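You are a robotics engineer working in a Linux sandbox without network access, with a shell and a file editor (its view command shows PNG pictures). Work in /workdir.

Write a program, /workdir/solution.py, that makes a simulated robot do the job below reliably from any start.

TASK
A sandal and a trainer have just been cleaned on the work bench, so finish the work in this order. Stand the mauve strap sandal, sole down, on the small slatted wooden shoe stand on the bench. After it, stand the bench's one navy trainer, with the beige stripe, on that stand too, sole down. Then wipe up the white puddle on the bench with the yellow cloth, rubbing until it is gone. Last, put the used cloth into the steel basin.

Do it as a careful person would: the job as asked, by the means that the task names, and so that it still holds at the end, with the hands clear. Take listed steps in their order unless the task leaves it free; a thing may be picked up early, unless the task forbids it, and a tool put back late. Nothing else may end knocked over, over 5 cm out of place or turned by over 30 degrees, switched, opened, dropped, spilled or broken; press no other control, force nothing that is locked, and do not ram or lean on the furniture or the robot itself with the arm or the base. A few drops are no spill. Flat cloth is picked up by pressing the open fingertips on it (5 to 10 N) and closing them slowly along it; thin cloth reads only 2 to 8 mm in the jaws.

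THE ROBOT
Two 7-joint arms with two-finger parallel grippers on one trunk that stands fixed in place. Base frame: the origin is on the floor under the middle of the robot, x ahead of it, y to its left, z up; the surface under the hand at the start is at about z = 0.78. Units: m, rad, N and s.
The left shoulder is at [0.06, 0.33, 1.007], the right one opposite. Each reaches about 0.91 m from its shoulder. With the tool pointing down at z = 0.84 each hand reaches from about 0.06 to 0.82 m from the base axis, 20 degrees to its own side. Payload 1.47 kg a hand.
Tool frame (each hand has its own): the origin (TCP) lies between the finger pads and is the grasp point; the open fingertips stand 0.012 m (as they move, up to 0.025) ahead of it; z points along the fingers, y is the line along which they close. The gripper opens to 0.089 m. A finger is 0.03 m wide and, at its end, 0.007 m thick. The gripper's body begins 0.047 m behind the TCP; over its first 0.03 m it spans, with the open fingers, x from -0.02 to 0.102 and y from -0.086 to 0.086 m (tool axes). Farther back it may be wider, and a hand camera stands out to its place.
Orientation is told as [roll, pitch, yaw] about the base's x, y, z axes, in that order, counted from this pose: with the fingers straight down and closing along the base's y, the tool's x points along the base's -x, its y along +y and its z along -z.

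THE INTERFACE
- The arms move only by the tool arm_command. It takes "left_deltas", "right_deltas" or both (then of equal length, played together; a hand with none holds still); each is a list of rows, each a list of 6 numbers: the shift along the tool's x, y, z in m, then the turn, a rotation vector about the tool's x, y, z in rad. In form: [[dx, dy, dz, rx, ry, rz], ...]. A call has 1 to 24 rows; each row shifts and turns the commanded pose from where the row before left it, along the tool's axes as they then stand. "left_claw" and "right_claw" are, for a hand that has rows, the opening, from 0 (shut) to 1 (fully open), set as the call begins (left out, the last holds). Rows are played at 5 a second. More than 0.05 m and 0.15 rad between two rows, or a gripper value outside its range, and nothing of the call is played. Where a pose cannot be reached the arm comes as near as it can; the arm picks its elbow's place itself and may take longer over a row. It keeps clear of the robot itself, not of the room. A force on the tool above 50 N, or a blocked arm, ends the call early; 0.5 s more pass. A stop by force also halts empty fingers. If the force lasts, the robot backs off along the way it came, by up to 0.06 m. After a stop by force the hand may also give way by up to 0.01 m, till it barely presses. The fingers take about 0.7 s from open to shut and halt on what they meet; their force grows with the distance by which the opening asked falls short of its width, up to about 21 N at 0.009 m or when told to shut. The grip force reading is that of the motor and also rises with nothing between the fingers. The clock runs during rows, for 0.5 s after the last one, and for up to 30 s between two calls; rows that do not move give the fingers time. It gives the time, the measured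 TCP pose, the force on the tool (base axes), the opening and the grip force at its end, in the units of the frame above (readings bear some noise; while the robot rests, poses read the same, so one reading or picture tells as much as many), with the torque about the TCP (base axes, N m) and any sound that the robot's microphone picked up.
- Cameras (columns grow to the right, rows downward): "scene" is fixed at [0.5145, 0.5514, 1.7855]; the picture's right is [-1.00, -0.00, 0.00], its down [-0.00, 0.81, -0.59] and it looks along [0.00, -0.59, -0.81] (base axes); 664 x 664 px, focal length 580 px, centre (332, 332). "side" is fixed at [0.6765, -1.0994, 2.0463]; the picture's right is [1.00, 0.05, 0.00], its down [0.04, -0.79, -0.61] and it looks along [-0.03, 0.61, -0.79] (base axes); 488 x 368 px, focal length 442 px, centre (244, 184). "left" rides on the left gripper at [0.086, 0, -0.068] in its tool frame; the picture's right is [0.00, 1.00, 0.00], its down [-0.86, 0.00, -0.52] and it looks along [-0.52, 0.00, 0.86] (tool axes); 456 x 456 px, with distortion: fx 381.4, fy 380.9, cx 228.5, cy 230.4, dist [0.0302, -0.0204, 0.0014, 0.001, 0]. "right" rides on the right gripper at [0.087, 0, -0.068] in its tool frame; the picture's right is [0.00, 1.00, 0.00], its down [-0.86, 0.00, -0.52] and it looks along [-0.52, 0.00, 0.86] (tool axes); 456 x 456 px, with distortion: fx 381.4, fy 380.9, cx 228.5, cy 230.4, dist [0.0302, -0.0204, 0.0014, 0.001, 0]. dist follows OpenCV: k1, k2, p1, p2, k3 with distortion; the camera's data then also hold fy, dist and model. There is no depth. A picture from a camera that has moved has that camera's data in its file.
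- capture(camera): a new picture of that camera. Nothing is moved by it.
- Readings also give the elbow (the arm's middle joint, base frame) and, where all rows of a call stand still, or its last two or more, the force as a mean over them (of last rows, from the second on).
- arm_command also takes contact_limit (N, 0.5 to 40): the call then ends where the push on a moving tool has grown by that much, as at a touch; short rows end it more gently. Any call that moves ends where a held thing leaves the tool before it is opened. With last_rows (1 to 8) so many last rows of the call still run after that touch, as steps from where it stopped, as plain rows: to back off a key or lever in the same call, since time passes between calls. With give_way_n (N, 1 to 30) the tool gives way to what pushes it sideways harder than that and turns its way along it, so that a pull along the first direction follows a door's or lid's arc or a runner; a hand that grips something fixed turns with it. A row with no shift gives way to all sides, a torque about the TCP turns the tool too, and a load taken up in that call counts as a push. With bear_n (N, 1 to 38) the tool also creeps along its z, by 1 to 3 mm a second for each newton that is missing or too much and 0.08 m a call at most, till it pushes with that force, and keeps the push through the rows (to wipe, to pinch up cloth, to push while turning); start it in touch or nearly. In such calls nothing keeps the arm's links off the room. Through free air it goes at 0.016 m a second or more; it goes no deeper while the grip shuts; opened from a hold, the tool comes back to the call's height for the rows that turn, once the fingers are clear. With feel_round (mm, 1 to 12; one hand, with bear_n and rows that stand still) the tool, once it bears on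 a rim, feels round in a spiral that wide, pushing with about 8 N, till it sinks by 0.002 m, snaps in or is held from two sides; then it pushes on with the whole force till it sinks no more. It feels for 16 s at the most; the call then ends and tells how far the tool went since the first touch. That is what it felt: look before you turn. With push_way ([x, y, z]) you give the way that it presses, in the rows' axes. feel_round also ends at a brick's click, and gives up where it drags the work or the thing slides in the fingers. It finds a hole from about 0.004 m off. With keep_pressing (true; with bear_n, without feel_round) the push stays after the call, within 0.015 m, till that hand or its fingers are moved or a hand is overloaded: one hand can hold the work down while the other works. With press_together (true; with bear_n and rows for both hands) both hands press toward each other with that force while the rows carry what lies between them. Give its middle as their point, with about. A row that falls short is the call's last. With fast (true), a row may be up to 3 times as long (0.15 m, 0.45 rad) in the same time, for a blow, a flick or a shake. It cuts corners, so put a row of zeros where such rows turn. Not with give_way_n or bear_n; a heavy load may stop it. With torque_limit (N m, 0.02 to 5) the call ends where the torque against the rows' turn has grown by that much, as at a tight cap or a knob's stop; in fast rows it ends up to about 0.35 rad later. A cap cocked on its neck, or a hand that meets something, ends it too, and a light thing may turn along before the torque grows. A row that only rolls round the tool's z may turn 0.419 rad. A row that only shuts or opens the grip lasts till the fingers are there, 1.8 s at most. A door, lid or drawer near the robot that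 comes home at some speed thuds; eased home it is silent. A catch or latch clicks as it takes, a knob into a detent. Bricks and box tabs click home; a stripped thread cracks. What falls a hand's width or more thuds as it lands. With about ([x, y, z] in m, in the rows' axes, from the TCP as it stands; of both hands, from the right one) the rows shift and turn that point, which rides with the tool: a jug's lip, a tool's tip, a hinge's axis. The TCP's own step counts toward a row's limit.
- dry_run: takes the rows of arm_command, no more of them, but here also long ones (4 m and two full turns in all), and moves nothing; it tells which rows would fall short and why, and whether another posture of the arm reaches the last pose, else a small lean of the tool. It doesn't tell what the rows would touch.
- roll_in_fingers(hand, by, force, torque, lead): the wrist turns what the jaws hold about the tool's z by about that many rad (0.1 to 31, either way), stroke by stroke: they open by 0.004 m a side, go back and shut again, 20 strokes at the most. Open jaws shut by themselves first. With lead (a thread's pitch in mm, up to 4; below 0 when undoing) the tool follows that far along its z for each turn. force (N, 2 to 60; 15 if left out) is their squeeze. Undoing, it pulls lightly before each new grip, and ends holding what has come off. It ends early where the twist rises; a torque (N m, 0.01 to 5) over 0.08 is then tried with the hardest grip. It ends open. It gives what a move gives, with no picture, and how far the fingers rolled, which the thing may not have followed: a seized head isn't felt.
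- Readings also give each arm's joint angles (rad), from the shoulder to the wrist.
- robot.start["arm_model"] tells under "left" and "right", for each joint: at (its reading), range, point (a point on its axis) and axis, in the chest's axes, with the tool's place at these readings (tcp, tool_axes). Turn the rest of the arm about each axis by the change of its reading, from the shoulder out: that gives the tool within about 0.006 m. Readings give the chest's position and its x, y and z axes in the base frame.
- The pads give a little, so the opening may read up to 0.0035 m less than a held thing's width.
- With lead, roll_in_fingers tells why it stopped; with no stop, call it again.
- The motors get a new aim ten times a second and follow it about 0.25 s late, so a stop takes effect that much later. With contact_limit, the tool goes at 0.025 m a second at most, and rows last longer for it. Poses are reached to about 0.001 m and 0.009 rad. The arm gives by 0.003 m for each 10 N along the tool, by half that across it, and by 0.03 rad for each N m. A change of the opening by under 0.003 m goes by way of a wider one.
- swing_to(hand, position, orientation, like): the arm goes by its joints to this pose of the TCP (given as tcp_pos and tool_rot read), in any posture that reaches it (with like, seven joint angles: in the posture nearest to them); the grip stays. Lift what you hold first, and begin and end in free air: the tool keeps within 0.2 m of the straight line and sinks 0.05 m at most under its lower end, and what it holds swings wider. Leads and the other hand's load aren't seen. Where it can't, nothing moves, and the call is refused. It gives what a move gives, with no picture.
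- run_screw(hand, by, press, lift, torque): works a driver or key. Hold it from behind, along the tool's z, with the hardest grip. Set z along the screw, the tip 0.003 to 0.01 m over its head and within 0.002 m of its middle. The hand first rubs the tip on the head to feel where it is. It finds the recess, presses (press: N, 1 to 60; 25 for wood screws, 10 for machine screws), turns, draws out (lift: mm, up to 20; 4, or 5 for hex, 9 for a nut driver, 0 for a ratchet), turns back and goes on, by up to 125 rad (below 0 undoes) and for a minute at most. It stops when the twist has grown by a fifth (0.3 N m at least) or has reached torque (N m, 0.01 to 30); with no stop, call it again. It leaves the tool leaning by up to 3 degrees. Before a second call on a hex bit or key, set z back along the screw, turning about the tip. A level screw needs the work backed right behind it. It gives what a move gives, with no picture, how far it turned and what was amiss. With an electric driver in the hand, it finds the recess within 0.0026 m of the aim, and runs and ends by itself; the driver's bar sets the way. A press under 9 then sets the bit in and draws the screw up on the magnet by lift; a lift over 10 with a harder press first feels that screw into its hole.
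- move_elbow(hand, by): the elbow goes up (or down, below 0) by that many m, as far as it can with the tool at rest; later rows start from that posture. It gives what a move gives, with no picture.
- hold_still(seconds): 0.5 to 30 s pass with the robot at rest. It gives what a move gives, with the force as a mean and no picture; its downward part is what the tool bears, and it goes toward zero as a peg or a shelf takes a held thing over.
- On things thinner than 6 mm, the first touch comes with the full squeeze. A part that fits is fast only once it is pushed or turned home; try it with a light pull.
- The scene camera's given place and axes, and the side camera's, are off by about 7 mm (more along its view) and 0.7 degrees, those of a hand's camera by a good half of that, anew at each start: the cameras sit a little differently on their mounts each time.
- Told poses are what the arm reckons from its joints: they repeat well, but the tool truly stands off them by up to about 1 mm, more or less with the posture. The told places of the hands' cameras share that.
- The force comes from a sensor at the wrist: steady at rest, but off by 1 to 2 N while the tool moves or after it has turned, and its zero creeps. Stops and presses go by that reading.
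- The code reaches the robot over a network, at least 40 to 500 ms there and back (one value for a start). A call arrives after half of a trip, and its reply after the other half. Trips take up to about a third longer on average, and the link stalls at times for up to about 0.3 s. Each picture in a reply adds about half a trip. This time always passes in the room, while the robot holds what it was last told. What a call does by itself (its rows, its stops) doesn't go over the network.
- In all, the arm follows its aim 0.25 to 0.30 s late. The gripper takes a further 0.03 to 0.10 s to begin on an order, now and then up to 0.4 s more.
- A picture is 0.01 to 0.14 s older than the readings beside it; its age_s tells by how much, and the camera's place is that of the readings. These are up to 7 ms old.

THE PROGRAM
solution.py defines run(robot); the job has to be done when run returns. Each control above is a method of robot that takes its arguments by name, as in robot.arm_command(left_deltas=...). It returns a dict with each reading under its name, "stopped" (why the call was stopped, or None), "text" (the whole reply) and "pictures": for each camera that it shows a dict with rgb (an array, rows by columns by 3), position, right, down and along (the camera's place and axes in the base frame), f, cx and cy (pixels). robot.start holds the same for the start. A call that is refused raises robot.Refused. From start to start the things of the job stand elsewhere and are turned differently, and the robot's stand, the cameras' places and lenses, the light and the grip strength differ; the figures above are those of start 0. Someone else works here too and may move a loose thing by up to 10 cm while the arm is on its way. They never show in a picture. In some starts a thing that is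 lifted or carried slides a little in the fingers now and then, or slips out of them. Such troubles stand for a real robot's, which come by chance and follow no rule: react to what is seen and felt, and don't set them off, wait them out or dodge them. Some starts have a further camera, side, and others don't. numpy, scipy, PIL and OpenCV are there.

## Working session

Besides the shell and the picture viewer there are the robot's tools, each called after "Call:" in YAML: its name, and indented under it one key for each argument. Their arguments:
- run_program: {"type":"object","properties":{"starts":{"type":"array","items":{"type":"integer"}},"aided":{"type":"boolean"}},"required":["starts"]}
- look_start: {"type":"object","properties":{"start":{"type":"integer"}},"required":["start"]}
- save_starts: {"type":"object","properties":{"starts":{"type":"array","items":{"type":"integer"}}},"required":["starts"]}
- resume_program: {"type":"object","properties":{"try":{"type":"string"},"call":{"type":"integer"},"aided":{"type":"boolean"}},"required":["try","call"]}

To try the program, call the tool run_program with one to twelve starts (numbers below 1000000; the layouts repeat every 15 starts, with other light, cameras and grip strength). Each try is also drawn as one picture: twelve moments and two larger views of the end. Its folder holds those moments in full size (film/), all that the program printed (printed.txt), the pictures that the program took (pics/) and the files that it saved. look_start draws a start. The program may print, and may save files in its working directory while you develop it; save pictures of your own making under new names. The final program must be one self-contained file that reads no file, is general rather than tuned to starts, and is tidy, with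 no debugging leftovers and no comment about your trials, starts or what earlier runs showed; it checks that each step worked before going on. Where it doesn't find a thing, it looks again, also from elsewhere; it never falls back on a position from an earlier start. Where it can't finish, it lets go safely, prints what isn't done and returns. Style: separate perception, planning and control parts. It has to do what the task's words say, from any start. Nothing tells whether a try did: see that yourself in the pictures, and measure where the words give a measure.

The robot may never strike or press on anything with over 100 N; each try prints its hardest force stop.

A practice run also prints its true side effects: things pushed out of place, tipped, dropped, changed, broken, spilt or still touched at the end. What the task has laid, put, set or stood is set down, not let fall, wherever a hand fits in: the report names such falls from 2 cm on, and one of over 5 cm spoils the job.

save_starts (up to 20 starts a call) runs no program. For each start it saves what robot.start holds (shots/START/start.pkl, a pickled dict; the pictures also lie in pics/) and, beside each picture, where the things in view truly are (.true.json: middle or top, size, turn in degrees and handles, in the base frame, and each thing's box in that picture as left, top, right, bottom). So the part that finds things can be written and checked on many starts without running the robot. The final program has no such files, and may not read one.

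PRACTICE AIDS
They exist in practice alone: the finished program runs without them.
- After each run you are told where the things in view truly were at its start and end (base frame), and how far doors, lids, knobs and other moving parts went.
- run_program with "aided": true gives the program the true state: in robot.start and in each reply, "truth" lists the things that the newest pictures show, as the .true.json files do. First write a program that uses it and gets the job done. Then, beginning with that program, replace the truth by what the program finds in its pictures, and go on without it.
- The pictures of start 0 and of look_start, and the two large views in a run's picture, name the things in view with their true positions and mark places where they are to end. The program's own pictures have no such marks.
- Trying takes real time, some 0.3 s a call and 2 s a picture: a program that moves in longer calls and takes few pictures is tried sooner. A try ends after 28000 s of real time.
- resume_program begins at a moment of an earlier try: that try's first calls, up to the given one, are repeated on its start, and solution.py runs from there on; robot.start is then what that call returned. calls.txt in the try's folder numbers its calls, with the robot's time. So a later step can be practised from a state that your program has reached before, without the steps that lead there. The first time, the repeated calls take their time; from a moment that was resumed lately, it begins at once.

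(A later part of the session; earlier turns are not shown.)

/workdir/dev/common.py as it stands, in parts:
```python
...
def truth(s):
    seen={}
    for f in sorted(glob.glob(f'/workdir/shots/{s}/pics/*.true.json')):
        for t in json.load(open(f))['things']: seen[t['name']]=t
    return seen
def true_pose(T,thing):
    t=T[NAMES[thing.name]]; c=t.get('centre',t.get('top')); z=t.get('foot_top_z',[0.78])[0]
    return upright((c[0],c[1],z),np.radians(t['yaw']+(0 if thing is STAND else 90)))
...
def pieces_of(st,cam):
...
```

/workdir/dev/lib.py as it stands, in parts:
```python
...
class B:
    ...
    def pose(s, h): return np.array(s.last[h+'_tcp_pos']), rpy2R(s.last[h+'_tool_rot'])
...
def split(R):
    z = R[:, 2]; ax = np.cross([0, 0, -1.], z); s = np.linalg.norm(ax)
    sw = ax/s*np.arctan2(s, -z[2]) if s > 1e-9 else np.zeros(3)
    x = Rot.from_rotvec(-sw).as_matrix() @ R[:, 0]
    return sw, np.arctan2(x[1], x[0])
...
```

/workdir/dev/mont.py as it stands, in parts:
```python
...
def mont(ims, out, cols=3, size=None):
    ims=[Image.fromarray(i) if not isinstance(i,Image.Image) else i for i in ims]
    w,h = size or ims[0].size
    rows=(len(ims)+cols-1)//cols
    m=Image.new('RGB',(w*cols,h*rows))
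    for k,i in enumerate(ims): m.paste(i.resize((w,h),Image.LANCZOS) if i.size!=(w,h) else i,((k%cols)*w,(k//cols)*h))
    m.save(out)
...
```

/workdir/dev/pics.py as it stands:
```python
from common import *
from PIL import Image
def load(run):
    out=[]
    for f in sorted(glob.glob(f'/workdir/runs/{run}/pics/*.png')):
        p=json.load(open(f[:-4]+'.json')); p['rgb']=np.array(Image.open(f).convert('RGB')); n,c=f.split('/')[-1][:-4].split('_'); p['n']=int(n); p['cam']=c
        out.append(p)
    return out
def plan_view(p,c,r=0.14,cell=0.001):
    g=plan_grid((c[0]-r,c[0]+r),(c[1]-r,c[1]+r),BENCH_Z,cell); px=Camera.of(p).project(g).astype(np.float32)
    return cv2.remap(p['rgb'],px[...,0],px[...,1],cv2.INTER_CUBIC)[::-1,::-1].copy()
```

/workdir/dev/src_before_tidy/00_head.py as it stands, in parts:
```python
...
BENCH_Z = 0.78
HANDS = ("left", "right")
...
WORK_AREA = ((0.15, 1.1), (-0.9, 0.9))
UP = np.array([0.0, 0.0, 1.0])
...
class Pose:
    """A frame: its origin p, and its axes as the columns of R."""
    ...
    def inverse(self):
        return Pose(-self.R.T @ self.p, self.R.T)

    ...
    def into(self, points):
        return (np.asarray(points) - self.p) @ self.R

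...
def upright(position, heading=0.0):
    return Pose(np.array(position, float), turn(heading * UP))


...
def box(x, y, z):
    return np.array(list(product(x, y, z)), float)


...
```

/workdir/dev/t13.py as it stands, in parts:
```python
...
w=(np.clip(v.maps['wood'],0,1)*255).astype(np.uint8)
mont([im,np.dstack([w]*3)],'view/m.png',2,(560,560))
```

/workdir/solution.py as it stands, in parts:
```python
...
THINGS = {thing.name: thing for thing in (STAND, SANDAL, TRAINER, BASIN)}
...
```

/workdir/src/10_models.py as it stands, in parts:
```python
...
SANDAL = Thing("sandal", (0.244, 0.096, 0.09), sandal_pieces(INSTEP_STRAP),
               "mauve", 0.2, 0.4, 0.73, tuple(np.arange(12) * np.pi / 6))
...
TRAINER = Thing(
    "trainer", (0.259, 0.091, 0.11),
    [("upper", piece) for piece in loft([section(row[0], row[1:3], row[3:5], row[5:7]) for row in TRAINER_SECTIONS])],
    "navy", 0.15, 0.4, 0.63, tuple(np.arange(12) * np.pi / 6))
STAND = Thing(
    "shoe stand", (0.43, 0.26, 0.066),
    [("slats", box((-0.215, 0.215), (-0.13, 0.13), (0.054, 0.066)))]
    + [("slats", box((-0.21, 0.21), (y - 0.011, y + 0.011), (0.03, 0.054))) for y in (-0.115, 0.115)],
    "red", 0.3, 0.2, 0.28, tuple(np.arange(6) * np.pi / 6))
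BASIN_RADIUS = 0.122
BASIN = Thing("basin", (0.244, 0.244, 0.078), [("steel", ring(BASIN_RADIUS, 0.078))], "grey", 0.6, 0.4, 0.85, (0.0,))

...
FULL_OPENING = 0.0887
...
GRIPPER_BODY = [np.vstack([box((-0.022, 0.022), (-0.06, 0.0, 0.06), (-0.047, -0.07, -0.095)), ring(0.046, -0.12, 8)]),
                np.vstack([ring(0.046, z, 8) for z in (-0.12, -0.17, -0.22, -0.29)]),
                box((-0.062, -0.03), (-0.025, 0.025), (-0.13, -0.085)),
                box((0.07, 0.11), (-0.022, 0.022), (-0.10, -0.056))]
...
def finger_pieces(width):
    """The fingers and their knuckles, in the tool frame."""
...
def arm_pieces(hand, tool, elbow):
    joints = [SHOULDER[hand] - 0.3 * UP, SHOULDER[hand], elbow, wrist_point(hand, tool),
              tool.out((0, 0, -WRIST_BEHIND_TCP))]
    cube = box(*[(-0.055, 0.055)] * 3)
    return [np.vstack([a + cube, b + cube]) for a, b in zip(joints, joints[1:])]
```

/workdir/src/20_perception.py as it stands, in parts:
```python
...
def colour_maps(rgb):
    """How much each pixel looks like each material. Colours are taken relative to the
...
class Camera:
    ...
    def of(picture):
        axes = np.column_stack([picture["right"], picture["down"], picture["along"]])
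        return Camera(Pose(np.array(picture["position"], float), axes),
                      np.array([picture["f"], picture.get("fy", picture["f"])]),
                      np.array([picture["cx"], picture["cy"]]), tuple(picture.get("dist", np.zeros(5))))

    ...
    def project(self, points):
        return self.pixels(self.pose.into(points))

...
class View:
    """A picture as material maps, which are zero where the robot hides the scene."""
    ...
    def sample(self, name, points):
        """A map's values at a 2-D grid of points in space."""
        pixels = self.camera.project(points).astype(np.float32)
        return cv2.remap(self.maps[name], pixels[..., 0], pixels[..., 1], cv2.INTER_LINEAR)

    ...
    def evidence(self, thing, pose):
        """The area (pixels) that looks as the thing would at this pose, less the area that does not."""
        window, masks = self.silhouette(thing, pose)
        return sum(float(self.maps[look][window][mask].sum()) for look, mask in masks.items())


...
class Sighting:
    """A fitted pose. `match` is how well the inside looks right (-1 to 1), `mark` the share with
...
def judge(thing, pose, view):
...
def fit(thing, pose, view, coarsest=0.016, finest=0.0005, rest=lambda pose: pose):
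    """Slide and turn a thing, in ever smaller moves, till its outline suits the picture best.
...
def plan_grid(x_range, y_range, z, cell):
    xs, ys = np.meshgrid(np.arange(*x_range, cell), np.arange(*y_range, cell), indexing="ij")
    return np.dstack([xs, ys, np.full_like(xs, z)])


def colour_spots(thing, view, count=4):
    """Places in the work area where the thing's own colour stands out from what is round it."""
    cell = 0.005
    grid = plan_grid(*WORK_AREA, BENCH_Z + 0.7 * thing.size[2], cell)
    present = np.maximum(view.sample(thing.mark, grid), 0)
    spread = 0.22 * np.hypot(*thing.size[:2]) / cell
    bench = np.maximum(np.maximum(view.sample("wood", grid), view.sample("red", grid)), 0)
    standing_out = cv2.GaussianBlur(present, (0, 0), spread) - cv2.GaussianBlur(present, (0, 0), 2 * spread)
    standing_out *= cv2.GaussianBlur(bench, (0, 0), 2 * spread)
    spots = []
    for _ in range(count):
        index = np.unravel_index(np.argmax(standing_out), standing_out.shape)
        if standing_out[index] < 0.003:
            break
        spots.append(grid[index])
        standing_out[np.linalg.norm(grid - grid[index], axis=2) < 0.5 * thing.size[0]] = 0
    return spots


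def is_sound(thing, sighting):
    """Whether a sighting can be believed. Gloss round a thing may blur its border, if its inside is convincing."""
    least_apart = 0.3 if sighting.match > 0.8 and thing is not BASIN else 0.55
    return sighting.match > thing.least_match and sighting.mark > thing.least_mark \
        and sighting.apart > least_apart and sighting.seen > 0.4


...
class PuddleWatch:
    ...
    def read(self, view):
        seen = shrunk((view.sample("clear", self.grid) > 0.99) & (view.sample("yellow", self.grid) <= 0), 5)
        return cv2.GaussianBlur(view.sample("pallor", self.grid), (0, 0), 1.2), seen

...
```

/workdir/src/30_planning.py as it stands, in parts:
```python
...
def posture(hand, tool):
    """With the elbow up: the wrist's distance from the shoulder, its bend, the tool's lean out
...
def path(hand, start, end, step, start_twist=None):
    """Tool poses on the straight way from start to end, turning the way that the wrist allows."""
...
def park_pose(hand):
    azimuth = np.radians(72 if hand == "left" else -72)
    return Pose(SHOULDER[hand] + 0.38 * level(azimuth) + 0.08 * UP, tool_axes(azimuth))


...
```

```bash
cd /workdir; for s in 511 517 522 523 524 313; do echo -n "$s: "; ls runs/016_start$s/pics | grep png | sed 's/.png//; s/_scene/S/; s/_left/L/; s/_right/R/; s/_side/D/' | tr '\n' ' '; echo; done; python3 - <<'EOF'
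import sys; sys.path.insert(0,'dev')
from pics import *
def lab(p):
    im=cv2.resize(p['rgb'],(332,332),interpolation=cv2.INTER_AREA); cv2.putText(im,f"{p['n']}{p['cam']}",(4,20),cv2.FONT_HERSHEY_SIMPLEX,0.6,(255,255,255),2); return im
A=load('016_start511'); P=[p for p in A if p['n']>0]
mont([lab(p) for p in P[:4]+P[16:20]+P[-6:-2]],'view/m.png',4,(332,332))
A=load('016_start517'); P=[p for p in A if p['n']>0]
mont([lab(p) for p in P[:8]],'view/m2.png',4,(332,332))
EOF
```

```text
511: 000L 000R 000S 000D 005S 006S 008L 009S 011L 015L 024S 031L 032S 034L 038L 046S 052L 055S 056S 057S 058S 061R 063R 065R 068R 069S 071R 075R 091S 104S 115S 117S 124R 126S 127S 
517: 000L 000R 000S 000D 008S 009S 011L 014L 015S 017L 018S 020L 021S 023L 024S 026L 027S 029L 030S 032L 033S 035L 036S 038L 039S 041L 
522: 000L 000R 000S 000D 007S 008S 010L 011S 013L 017L 026S 032L 033S 035L 039L 040S 042L 046L 054S 060L 063S 064S 065S 066S 069R 071R 072S 074R 078R 094S 107S 119S 121S 128R 130S 131S 
523: 000L 000R 000S 000D 007S 008S 010L 012S 014L 018L 026S 033L 034S 036L 040L 053S 057R 061R 062S 066L 069L 079S 081L 085L 092S 097L 100S 101S 102S 103S 105R 108R 109S 111R 114R 128S 140S 151S 153S 160R 162S 163S 
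524: 000L 000R 000S 000D 007S 008S 011L 012S 014L 018L 026S 033L 034S 039R 043R 051S 057R 060S 061S 062S 063S 066R 068R 069S 071R 075R 091S 104S 106S 113R 115S 116S 
313: 000L 000R 000S 000D 007S 008S 010L 011S 013L 017L 025S 032L 033S 035L 039L 047S 053L 056S 057S 058S 059S 062R 064R 065S 067R 071R 087S 100S 110S 112S 119R 121S 122S 
```

View /workdir/view/m.png

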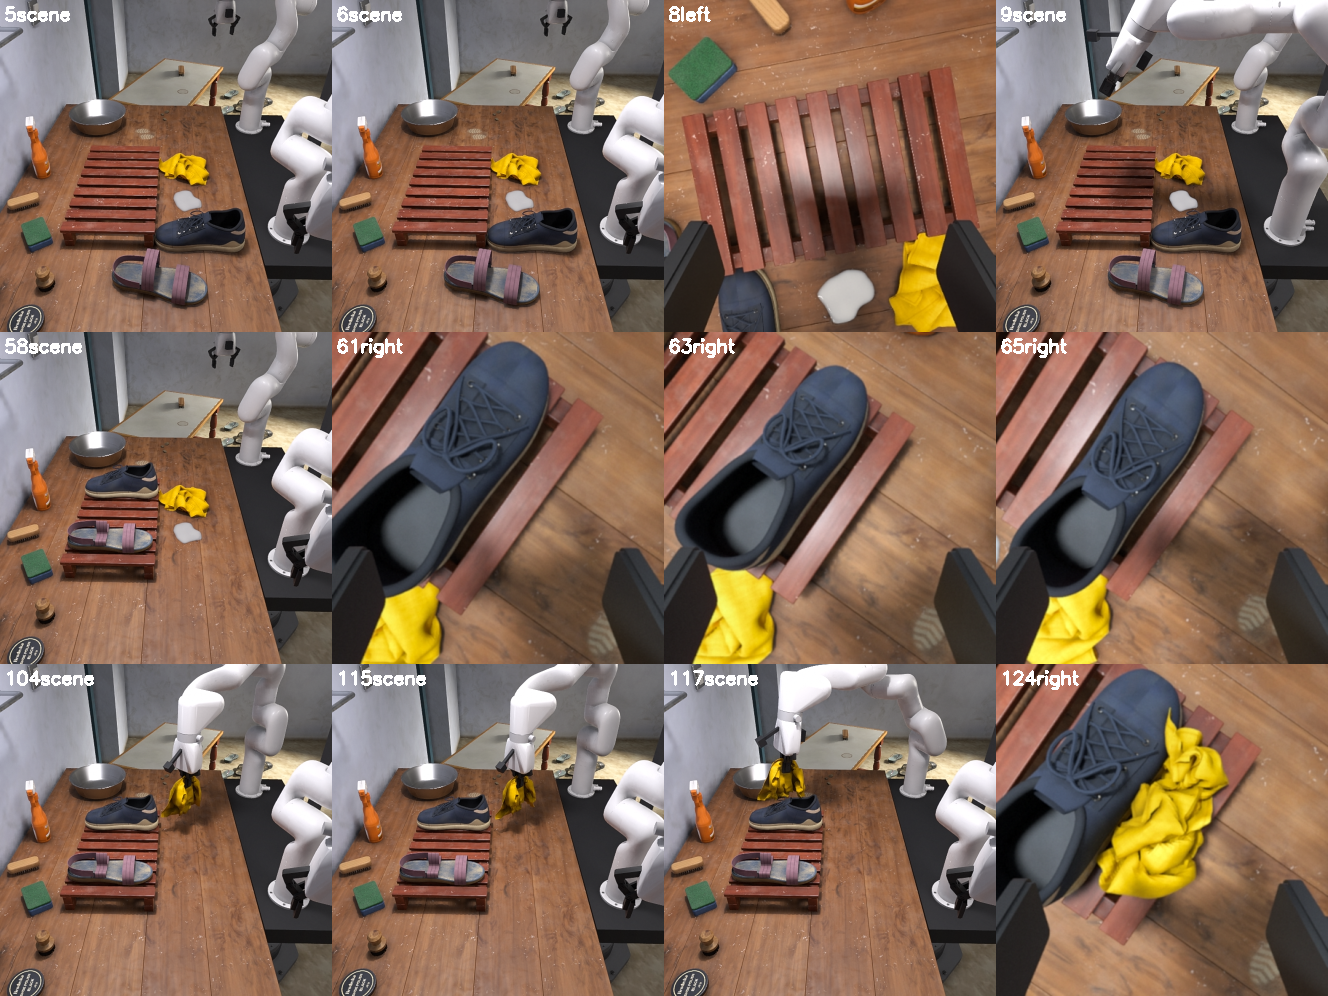

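View /workdir/view/m2.png

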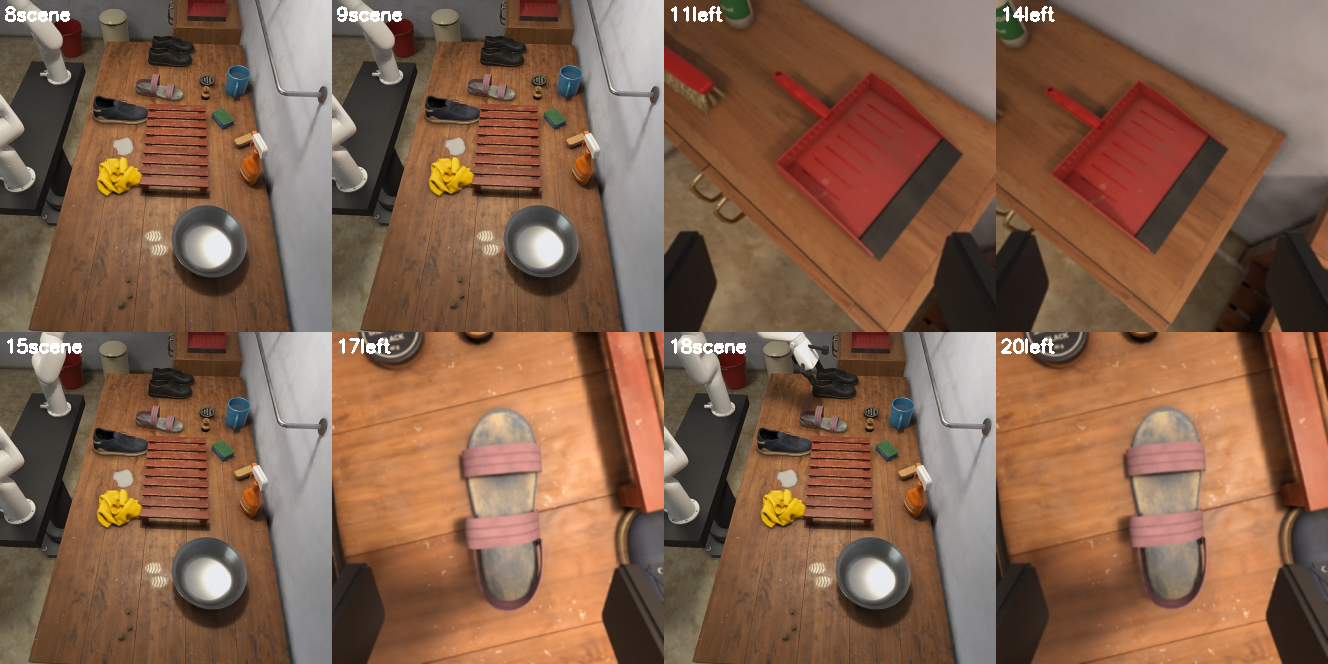

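Call:
save_starts:
  starts: [1000,1001,1002,1003,1004,1005,1006,1007,1008,1009,1010,1011,1012,1013,1014,1015,1016,1017,1018,1019]

```text
shots/1000: start.pkl, pics/000_scene.true.json, pics/000_right.true.json, pics/000_left.true.json, pics/000_side.true.json
shots/1001: start.pkl, pics/000_scene.true.json, pics/000_right.true.json, pics/000_left.true.json, pics/000_side.true.json
shots/1002: start.pkl, pics/000_scene.true.json, pics/000_right.true.json, pics/000_left.true.json, pics/000_side.true.json
shots/1003: start.pkl, pics/000_scene.true.json, pics/000_right.true.json, pics/000_left.true.json, pics/000_side.true.json
shots/1004: start.pkl, pics/000_scene.true.json, pics/000_right.true.json, pics/000_left.true.json, pics/000_side.true.json
shots/1005: start.pkl, pics/000_scene.true.json, pics/000_right.true.json, pics/000_left.true.json, pics/000_side.true.json
shots/1006: start.pkl, pics/000_scene.true.json, pics/000_right.true.json, pics/000_left.true.json, pics/000_side.true.json
shots/1007: start.pkl, pics/000_scene.true.json, pics/000_right.true.json, pics/000_left.true.json, pics/000_side.true.json
shots/1008: start.pkl, pics/000_scene.true.json, pics/000_right.true.json, pics/000_left.true.json, pics/000_side.true.json
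shots/1009: start.pkl, pics/000_scene.true.json, pics/000_right.true.json, pics/000_left.true.json, pics/000_side.true.json
shots/1010: start.pkl, pics/000_scene.true.json, pics/000_right.true.json, pics/000_left.true.json, pics/000_side.true.json
shots/1011: start.pkl, pics/000_scene.true.json, pics/000_right.true.json, pics/000_left.true.json, pics/000_side.true.json
shots/1012: start.pkl, pics/000_scene.true.json, pics/000_right.true.json, pics/000_left.true.json, pics/000_side.true.json
shots/1013: start.pkl, pics/000_scene.true.json, pics/000_right.true.json, pics/000_left.true.json, pics/000_side.true.json
shots/1014: start.pkl, pics/000_scene.true.json, pics/000_right.true.json, pics/000_left.true.json, pics/000_side.true.json
shots/1015: start.pkl, pics/000_scene.true.json, pics/000_right.true.json, pics/000_left.true.json, pics/000_side.true.json
shots/1016: start.pkl, pics/000_scene.true.json, pics/000_right.true.json, pics/000_left.true.json, pics/000_side.true.json
shots/1017: start.pkl, pics/000_scene.true.json, pics/000_right.true.json, pics/000_left.true.json, pics/000_side.true.json
shots/1018: start.pkl, pics/000_scene.true.json, pics/000_right.true.json, pics/000_left.true.json, pics/000_side.true.json
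shots/1019: start.pkl, pics/000_scene.true.json, pics/000_right.true.json, pics/000_left.true.json, pics/000_side.true.json
```

```bash
cd /workdir && cat dev/t_search.py | head -30; ls shots | wc -l; ls shots/1000/pics; df -h /workdir | tail -1
```

```text
from common import *
for s in range(20):
    S=pickle.load(open(f'shots/{s}/start.pkl','rb')); T=truth(s)
    for cam in ('scene','side')[:int(sys.argv[1])]:
        p=S['pictures'][cam]; v=View(p['rgb'],Camera.of(p),pieces_of(S,cam)); line=f'{s:2d} {cam:5s}'; t0=time.time()
        for th in (SANDAL,TRAINER,STAND,BASIN):
            tp=true_pose(T,th); j=search(th,v,lambda spot:[partial(standing,BENCH_Z)])
            if j is None:
                j=judge(th,fit(th,tp,v),v); line+=' NONE'
            dh=np.degrees(wrap(j.pose.heading-tp.heading)); dh=(dh+90)%180-90 if th is STAND else 0 if th is BASIN else dh
            d=(j.pose.p-tp.p)*1000
            line+=f' |{d[0]:4.0f}{d[1]:4.0f}{dh:4.0f} {j.match:.2f} {j.mark:.2f} {j.apart:.2f} {j.seen:.1f}'
        print(line,f'{time.time()-t0:.0f}s',flush=True)
40
000_left.json
000_left.png
000_left.true.json
000_right.json
000_right.png
000_right.true.json
000_scene.json
000_scene.png
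000_scene.true.json
000_side.json
000_side.png
000_side.true.json
/dev/vda        252G  4.3G   77G   6% /
```

Call:
save_starts:
  starts: [1020,1021,1022,1023,1024,1025,1026,1027,1028,1029,1030,1031,1032,1033,1034,1035,1036,1037,1038,1039]

```text
shots/1020: start.pkl, pics/000_scene.true.json, pics/000_right.true.json, pics/000_left.true.json, pics/000_side.true.json
shots/1021: start.pkl, pics/000_scene.true.json, pics/000_right.true.json, pics/000_left.true.json, pics/000_side.true.json
shots/1022: start.pkl, pics/000_scene.true.json, pics/000_right.true.json, pics/000_left.true.json, pics/000_side.true.json
shots/1023: start.pkl, pics/000_scene.true.json, pics/000_right.true.json, pics/000_left.true.json, pics/000_side.true.json
shots/1024: start.pkl, pics/000_scene.true.json, pics/000_right.true.json, pics/000_left.true.json, pics/000_side.true.json
shots/1025: start.pkl, pics/000_scene.true.json, pics/000_right.true.json, pics/000_left.true.json, pics/000_side.true.json
shots/1026: start.pkl, pics/000_scene.true.json, pics/000_right.true.json, pics/000_left.true.json, pics/000_side.true.json
shots/1027: start.pkl, pics/000_scene.true.json, pics/000_right.true.json, pics/000_left.true.json, pics/000_side.true.json
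shots/1028: start.pkl, pics/000_scene.true.json, pics/000_right.true.json, pics/000_left.true.json, pics/000_side.true.json
shots/1029: start.pkl, pics/000_scene.true.json, pics/000_right.true.json, pics/000_left.true.json, pics/000_side.true.json
shots/1030: start.pkl, pics/000_scene.true.json, pics/000_right.true.json, pics/000_left.true.json, pics/000_side.true.json
shots/1031: start.pkl, pics/000_scene.true.json, pics/000_right.true.json, pics/000_left.true.json, pics/000_side.true.json
shots/1032: start.pkl, pics/000_scene.true.json, pics/000_right.true.json, pics/000_left.true.json, pics/000_side.true.json
shots/1033: start.pkl, pics/000_scene.true.json, pics/000_right.true.json, pics/000_left.true.json, pics/000_side.true.json
shots/1034: start.pkl, pics/000_scene.true.json, pics/000_right.true.json, pics/000_left.true.json, pics/000_side.true.json
shots/1035: start.pkl, pics/000_scene.true.json, pics/000_right.true.json, pics/000_left.true.json, pics/000_side.true.json
shots/1036: start.pkl, pics/000_scene.true.json, pics/000_right.true.json, pics/000_left.true.json, pics/000_side.true.json
shots/1037: start.pkl, pics/000_scene.true.json, pics/000_right.true.json, pics/000_left.true.json, pics/000_side.true.json
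shots/1038: start.pkl, pics/000_scene.true.json, pics/000_right.true.json, pics/000_left.true.json, pics/000_side.true.json
shots/1039: start.pkl, pics/000_scene.true.json, pics/000_right.true.json, pics/000_left.true.json, pics/000_side.true.json
```

Call:
save_starts:
  starts: [1040,1041,1042,1043,1044,1045,1046,1047,1048,1049,1050,1051,1052,1053,1054,1055,1056,1057,1058,1059]

```text
shots/1040: start.pkl, pics/000_scene.true.json, pics/000_right.true.json, pics/000_left.true.json, pics/000_side.true.json
shots/1041: start.pkl, pics/000_scene.true.json, pics/000_right.true.json, pics/000_left.true.json, pics/000_side.true.json
shots/1042: start.pkl, pics/000_scene.true.json, pics/000_right.true.json, pics/000_left.true.json, pics/000_side.true.json
shots/1043: start.pkl, pics/000_scene.true.json, pics/000_right.true.json, pics/000_left.true.json, pics/000_side.true.json
shots/1044: start.pkl, pics/000_scene.true.json, pics/000_right.true.json, pics/000_left.true.json, pics/000_side.true.json
shots/1045: start.pkl, pics/000_scene.true.json, pics/000_right.true.json, pics/000_left.true.json, pics/000_side.true.json
shots/1046: start.pkl, pics/000_scene.true.json, pics/000_right.true.json, pics/000_left.true.json, pics/000_side.true.json
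shots/1047: start.pkl, pics/000_scene.true.json, pics/000_right.true.json, pics/000_left.true.json, pics/000_side.true.json
shots/1048: start.pkl, pics/000_scene.true.json, pics/000_right.true.json, pics/000_left.true.json, pics/000_side.true.json
shots/1049: start.pkl, pics/000_scene.true.json, pics/000_right.true.json, pics/000_left.true.json, pics/000_side.true.json
shots/1050: start.pkl, pics/000_scene.true.json, pics/000_right.true.json, pics/000_left.true.json, pics/000_side.true.json
shots/1051: start.pkl, pics/000_scene.true.json, pics/000_right.true.json, pics/000_left.true.json, pics/000_side.true.json
shots/1052: start.pkl, pics/000_scene.true.json, pics/000_right.true.json, pics/000_left.true.json, pics/000_side.true.json
shots/1053: start.pkl, pics/000_scene.true.json, pics/000_right.true.json, pics/000_left.true.json, pics/000_side.true.json
shots/1054: start.pkl, pics/000_scene.true.json, pics/000_right.true.json, pics/000_left.true.json, pics/000_side.true.json
shots/1055: start.pkl, pics/000_scene.true.json, pics/000_right.true.json, pics/000_left.true.json, pics/000_side.true.json
shots/1056: start.pkl, pics/000_scene.true.json, pics/000_right.true.json, pics/000_left.true.json, pics/000_side.true.json
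shots/1057: start.pkl, pics/000_scene.true.json, pics/000_right.true.json, pics/000_left.true.json, pics/000_side.true.json
shots/1058: start.pkl, pics/000_scene.true.json, pics/000_right.true.json, pics/000_left.true.json, pics/000_side.true.json
shots/1059: start.pkl, pics/000_scene.true.json, pics/000_right.true.json, pics/000_left.true.json, pics/000_side.true.json
```

```bash
cd /workdir && cat > dev/data.py <<'EOF'
from pics import *
import os
LAY={s:truth(s) for s in range(15)}
def tpose(s,thing):
    p=true_pose(LAY[s%15],thing); return upright((*p.p[:2],BENCH_Z),p.heading)
def parked_pieces():
    out=[]
    for h in HANDS:
        T=park_pose(h); out+=[T.out(p) for p in finger_pieces(FULL_OPENING)+GRIPPER_BODY]+arm_pieces(h,T,posture(h,T)[4])
    return out
def hand_pieces(p):
    c=Camera.of(p).pose; a=np.array([-0.518,0,0.855]); a/=np.linalg.norm(a); r=np.array([0,1.,0])
    T=c@Pose(np.array([0.086,0,-0.068]),np.column_stack([r,np.cross(a,r),a])).inverse()
    return [T.out(q) for q in finger_pieces(FULL_OPENING)]
def items(kinds):
    """(kind, start, source, index)"""
    out=[]; seen=set()
    for d in sorted(glob.glob('/workdir/runs/0*_start*')):
        run=os.path.basename(d); s=int(run.split('start')[1])
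        if int(run[:3]) not in (6,7,8,9,11,12,14,16,17,18,19,20,21,22): continue
        names=[os.path.basename(f)[:-4].split('_') for f in sorted(glob.glob(d+'/pics/*.png'))]; names=[(int(n),c) for n,c in names]
        sc=[n for n,c in names if c=='scene' and n>0]
        if not sc: continue
        if ('sur',s) not in seen: out.append(('sur',s,run,f'{sc[0]:03d}_scene')); seen.add(('sur',s))
        four=[n for n in sc if all(n+k in sc for k in range(4))]
        if four and ('pre',s) not in seen: out.append(('pre',s,run,f'{four[0]:03d}_scene')); seen.add(('pre',s))
    for d in sorted(glob.glob('/workdir/shots/*')):
        s=int(os.path.basename(d)); out.append(('shot',s,None,'scene'))
        if os.path.exists(d+'/pics/000_side.png'): out.append(('side',s,None,'side'))
    return [i for i in out if i[0] in kinds]
def picture(item):
    kind,s,run,name=item
    if run is None:
        S=pickle.load(open(f'/workdir/shots/{s}/start.pkl','rb')); return S['pictures'][name],pieces_of(S,name)
    f=f'/workdir/runs/{run}/pics/{name}'; p=json.load(open(f+'.json')); p['rgb']=np.array(Image.open(f+'.png').convert('RGB'))
    return p,(parked_pieces() if 'scene' in name else hand_pieces(p))
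def view_of(item):
    p,pieces=picture(item); return View(p['rgb'],Camera.of(p),pieces)
EOF
cat > dev/bench.py <<'EOF'
from data import *
from multiprocessing import Pool
import sys
WHAT=[THINGS[n] for n in sys.argv[2].split(',')]
def cands(thing,v):
    out=[]; rest=partial(standing,BENCH_Z)
    for spot in colour_spots(thing,v):
        rough=[fit(thing,upright(spot,h),v,0.032,0.016,rest) for h in thing.headings]
        rough.sort(key=lambda pose:-v.evidence(thing,pose))
        js=[judge(thing,fit(thing,pose,v,0.008,0.001,rest),v) for pose in rough[:3]]
        out.append(max(js,key=lambda j:(is_sound(thing,j),j.quality*j.seen**0.25)))
    return out
def one(item):
    v=view_of(item); res={}
    for th in WHAT:
        if item[0]=='pre' and th is not BASIN: continue
        tp=tpose(item[1],th)
        res[th.name]=([(j.pose.p,j.pose.heading,j.match,j.mark,j.apart,j.seen) for j in cands(th,v)],(lambda j:(j.pose.p,j.pose.heading,j.match,j.mark,j.apart,j.seen))(judge(th,fit(th,tp,v),v)))
    return item,res
if __name__=='__main__':
    R=Pool(2).map(one,items(sys.argv[1].split(',')),2)
    pickle.dump(R,open(sys.argv[3],'wb'))
EOF
cat > dev/report.py <<'EOF'
from data import *
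import sys
R=pickle.load(open(sys.argv[1],'rb'))
S=lambda c:Sighting(upright(c[0],c[1]),*c[2:6])
f=lambda c:f'{np.round(c[0][:2],2)} m{c[2]:.2f} k{c[3]:.2f} a{c[4]:.2f} s{c[5]:.2f}'
for name,th in THINGS.items():
    n=0; none=[]; lines=[]
    for item,res in R:
        if name not in res: continue
        n+=1; C,T=res[name]; tp=tpose(item[1],th)
        good=[c for c in C if is_sound(th,S(c))]; good.sort(key=lambda c:-S(c).quality*c[5]**0.25)
        ok=lambda c:np.linalg.norm((c[0]-tp.p)[:2])<0.06
        if not good: none.append(f'{item[0]}{item[1]}(m{T[2]:.2f} a{T[4]:.2f} s{T[5]:.1f})')
        elif not ok(good[0]): lines.append(f'  WRONG {item[0]}{item[1]} {f(good[0])} | true {f(T)}')
    if n: print(name,n,'none:',len(none),' '.join(none[:14])); print('\n'.join(lines[:16]),len(lines))
EOF
(time python3 dev/bench.py sur,pre,shot "shoe stand,basin" dev/b1.pkl) 2>&1 | grep real; python3 dev/report.py dev/b1.pkl
```

```text
real	1m13.638s
shoe stand 156 none: 0 
  WRONG sur517 [0.88 1.05] m0.88 k0.93 a1.00 s0.50 | true [ 0.71 -0.16] m0.62 k0.78 a0.99 s1.00
  WRONG shot1027 [0.85 1.03] m0.83 k0.90 a1.00 s0.50 | true [ 0.69 -0.17] m0.65 k0.80 a0.98 s1.00 2
basin 204 none: 10 sur106(m0.98 a0.71 s1.0) pre301(m1.00 a0.67 s1.0) pre306(m1.00 a0.83 s1.0) sur309(m0.99 a0.58 s1.0) pre411(m1.00 a0.73 s1.0) pre510(m1.00 a0.79 s1.0) sur511(m1.00 a0.66 s1.0) shot1002(m1.00 a0.61 s1.0) shot1004(m1.00 a0.54 s1.0) shot1006(m0.99 a0.97 s0.5)
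  WRONG pre300 [ 0.63 -0.21] m0.41 k0.71 a0.79 s1.00 | true [ 0.74 -0.51] m1.00 k1.00 a0.81 s1.00
  WRONG pre309 [0.7  0.04] m0.60 k0.79 a0.83 s1.00 | true [ 0.76 -0.24] m0.99 k1.00 a0.58 s1.00
  WRONG pre511 [0.61 0.05] m0.60 k0.82 a0.82 s1.00 | true [ 0.77 -0.24] m1.00 k1.00 a0.66 s1.00
  WRONG shot1055 [ 0.73 -0.35] m0.92 k0.96 a0.98 s1.00 | true [ 0.73 -0.35] m0.92 k0.96 a0.98 s1.00 4
```

```bash
cd /workdir && cat > dev/close.py <<'EOF'
from data import *
from multiprocessing import Pool
def one(run):
    s=int(run.split('start')[1]); out=[]; done=set()
    for f in sorted(glob.glob(f'/workdir/runs/{run}/pics/*.png')):
        name=os.path.basename(f)[:-4]; n,cam=name.split('_')
        if cam not in HANDS or int(n)==0: continue
        p=json.load(open(f[:-4]+'.json')); c=Camera.of(p)
        for th in (STAND,BASIN,SANDAL,TRAINER):
            tp=tpose(s,th); mid=tp.p+0.5*th.size[2]*UP; loc=c.pose.into(mid)
            if th.name in done or np.hypot(*loc[:2])>0.045 or not 0.1<loc[2]-0.8*th.size[0]<0.25: continue
            v=view_of(('h',s,run,name)); j=judge(th,fit(th,tp,v),v); done.add(th.name)
            out.append((th.name,s,j.match,j.mark,j.apart,j.seen,run,name))
    return out
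if __name__=='__main__':
    runs=sorted({i[2] for i in items(['sur'])})
    R=[x for o in Pool(2).map(one,runs) for x in o]; pickle.dump(R,open('/workdir/dev/close.pkl','wb'))
    for th in THINGS.values():
        T=[r for r in R if r[0]==th.name]
        print(th.name,len(T),'good',th.good_match,*[f'{k} {np.round(np.percentile([r[i] for r in T],[0,5,50]),2)}' for k,i in (('match',2),('mark',3),('apart',4),('seen',5))], 'worst',[(r[1],round(r[2],2)) for r in sorted(T,key=lambda r:r[2])[:4]])
EOF
python3 dev/close.py; (time python3 dev/bench.py sur,shot "sandal,trainer" dev/b2.pkl) 2>&1 | grep real; python3 dev/report.py dev/b2.pkl; python3 -c "
import sys; sys.path.insert(0,'dev')
from data import *
print([t for t in truth(1055).values() if 'basin' in t['name']][0]['centre'], tpose(1055,BASIN).p)"
```

```text
shoe stand 75 good 0.28 match [0.37 0.38 0.43] mark [0.55 0.56 0.6 ] apart [0.86 0.98 1.  ] seen [0.7  0.87 0.96] worst [(409, np.float64(0.37)), (19, np.float64(0.38)), (307, np.float64(0.38)), (407, np.float64(0.38))]
sandal 76 good 0.73 match [0.85 0.88 0.93] mark [0.38 0.39 0.41] apart [0.72 0.79 0.85] seen [1. 1. 1.] worst [(409, np.float64(0.85)), (6, np.float64(0.85)), (405, np.float64(0.87)), (19, np.float64(0.88))]
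trainer 64 good 0.63 match [0.7  0.73 0.79] mark [0.5  0.55 0.62] apart [0.75 0.76 0.91] seen [1. 1. 1.] worst [(303, np.float64(0.7)), (140, np.float64(0.71)), (23, np.float64(0.73)), (137, np.float64(0.73))]
basin 47 good 0.85 match [0.86 0.94 1.  ] mark [0.93 0.97 1.  ] apart [0.51 0.69 0.93] seen [0.99 0.99 1.  ] worst [(303, np.float64(0.86)), (522, np.float64(0.92)), (146, np.float64(0.94)), (6, np.float64(0.95))]
real	2m23.380s
sandal 156 none: 1 shot1006(m0.76 a0.90 s0.0)
  WRONG shot1052 [0.66 0.37] m0.70 k0.75 a0.71 s0.41 | true [0.61 0.34] m0.89 k0.69 a0.70 s0.36 1
trainer 156 none: 1 shot15(m0.92 a0.95 s0.3)
  WRONG shot1006 [ 0.74 -0.22] m0.86 k0.82 a0.60 s0.62 | true [0.35 0.41] m-1.00 k0.00 a0.00 s0.00 1
[0.714, -0.407, 0.819] [ 0.714 -0.407  0.78 ]
```

```bash
cd /workdir && cp -r src dev/src_v3 && python3 - <<'EOF'
def sub(f,a,b):
    s=open(f).read(); assert s.count(a)==1,(f,a,s.count(a)); open(f,'w').write(s.replace(a,b))
M,Pe='/workdir/src/10_models.py','/workdir/src/20_perception.py'
sub(Pe,'''def colour_spots(thing, view, count=4):
    """Places in the work area where the thing's own colour stands out from what is round it."""
    cell = 0.005
    grid = plan_grid(*WORK_AREA, BENCH_Z + 0.7 * thing.size[2], cell)
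    present = np.maximum(view.sample(thing.mark, grid), 0)
    spread = 0.22 * np.hypot(*thing.size[:2]) / cell
    bench = np.maximum(np.maximum(view.sample("wood", grid), view.sample("red", grid)), 0)
    standing_out = cv2.GaussianBlur(present, (0, 0), spread) - cv2.GaussianBlur(present, (0, 0), 2 * spread)
    standing_out *= cv2.GaussianBlur(bench, (0, 0), 2 * spread)
''','''def ring_mean(values, inner, outer):
    """At each cell, the mean of the values between these distances (cells) from it."""
    offsets = np.arange(-int(outer), int(outer) + 1)
    distance = np.hypot(offsets[:, None], offsets)
    kernel = ((distance >= inner) & (distance <= outer)).astype(np.float32)
    return cv2.filter2D(values, -1, kernel / kernel.sum())


def colour_spots(thing, view, count=5):
    """Places in the work area where the thing's own colour stands out from the bench round it."""
    cell = 0.005
    grid = plan_grid(*WORK_AREA, BENCH_Z + 0.8 * thing.size[2], cell)
    present = np.maximum(view.sample(thing.mark, grid), 0)
    bench = np.maximum(np.maximum(view.sample("wood", grid), view.sample("red", grid)), 0)
    radius = 0.5 * np.sqrt(thing.size[0] * thing.size[1]) / cell
    standing_out = ring_mean(present, 0, radius) - ring_mean(present, radius, 1.4 * radius)
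    standing_out *= np.sqrt(np.maximum(ring_mean(bench, radius, 2.5 * radius), 0))
''')
sub(M,'"grey", 0.6, 0.4, 0.85, (0.0,))','"grey", 0.6, 0.7, 0.8, (0.0,))')
EOF
python3 - <<'EOF'
import sys; sys.path.insert(0,'/workdir/dev')
from data import *
R=pickle.load(open('/workdir/dev/b1.pkl','rb'))
E=np.array([(r['shoe stand'][1][0]-tpose(i[1],STAND).p)[:2] for i,r in R if 'shoe stand' in r]); print('stand err',np.round(np.percentile(np.linalg.norm(E,axis=1),[50,90,99,100]),3))
D=np.array([(r['basin'][1][0]-tpose(i[1],BASIN).p-r['shoe stand'][1][0]+tpose(i[1],STAND).p)[:2] for i,r in R if 'shoe stand' in r]); print('basin after bias',np.round(np.percentile(np.linalg.norm(D,axis=1),[50,90,99,100]),3))
def red(item,pts):
    p,_=picture(item); rgb=p['rgb']; logs=np.log(cv2.GaussianBlur(rgb.astype(np.float32),(0,0),0.8)+8); rg=logs[...,0]-logs[...,1]
    h,s,v=cv2.split(cv2.cvtColor(rgb,cv2.COLOR_RGB2HSV)); wood=(h>7)&(h<19)&(s>70)&(v>50); rg=rg-np.median(rg[wood])
    px=np.clip(Camera.of(p).project(pts).astype(int),0,rgb.shape[0]-1); m=colour_maps(rgb)['red'][px[:,1],px[:,0]]>0
    return np.round(np.percentile(rg[px[:,1],px[:,0]][m],[5,50,95]),2)
g=box(np.linspace(-.2,.2,60),np.linspace(-.12,.12,30),(0.066,))
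A=np.array([red(i,tpose(i[1],STAND).out(g)) for i in items(['sur'])[::3]]); print('stand redder p5,50,95: min',A.min(0),'max',A.max(0))
print('dustpan',red(('sur',517,'016_start517','008_scene'),upright((0.88,1.0,0.78)).out(g*0.5)))
EOF
(time python3 dev/bench.py sur,pre,shot "shoe stand,basin,sandal,trainer" dev/b3.pkl) 2>&1 | grep real; python3 dev/report.py dev/b3.pkl
```

```text
stand err [0.012 0.024 0.035 0.039]
basin after bias [0.007 0.015 0.027 0.032]
stand redder p5,50,95: min [0.01 0.17 0.29] max [0.14 0.28 0.64]
dustpan [0.45 0.6  0.74]
real	4m40.324s
shoe stand 156 none: 0 
  WRONG sur517 [0.88 1.05] m0.89 k0.93 a0.99 s0.50 | true [ 0.71 -0.16] m0.62 k0.78 a0.99 s1.00
  WRONG shot1027 [0.84 1.03] m0.83 k0.90 a1.00 s0.50 | true [ 0.69 -0.17] m0.65 k0.80 a0.98 s1.00 2
sandal 156 none: 1 shot1006(m0.76 a0.90 s0.0)
  WRONG shot1052 [0.66 0.37] m0.71 k0.75 a0.70 s0.40 | true [0.61 0.34] m0.89 k0.69 a0.70 s0.36 1
trainer 156 none: 1 shot15(m0.92 a0.95 s0.3)
  WRONG shot1006 [ 0.74 -0.22] m0.83 k0.81 a0.63 s0.64 | true [0.35 0.41] m-1.00 k0.00 a0.00 s0.00
  WRONG shot1032 [ 0.94 -0.99] m0.88 k0.89 a0.56 s1.00 | true [0.36 0.41] m0.66 k0.51 a0.95 s1.00 2
basin 204 none: 3 sur309(m0.99 a0.58 s1.0) pre309(m0.99 a0.58 s1.0) shot1004(m1.00 a0.54 s1.0)
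  WRONG shot1055 [ 0.73 -0.35] m0.92 k0.96 a0.98 s1.00 | true [ 0.73 -0.35] m0.92 k0.96 a0.98 s1.00 1
```

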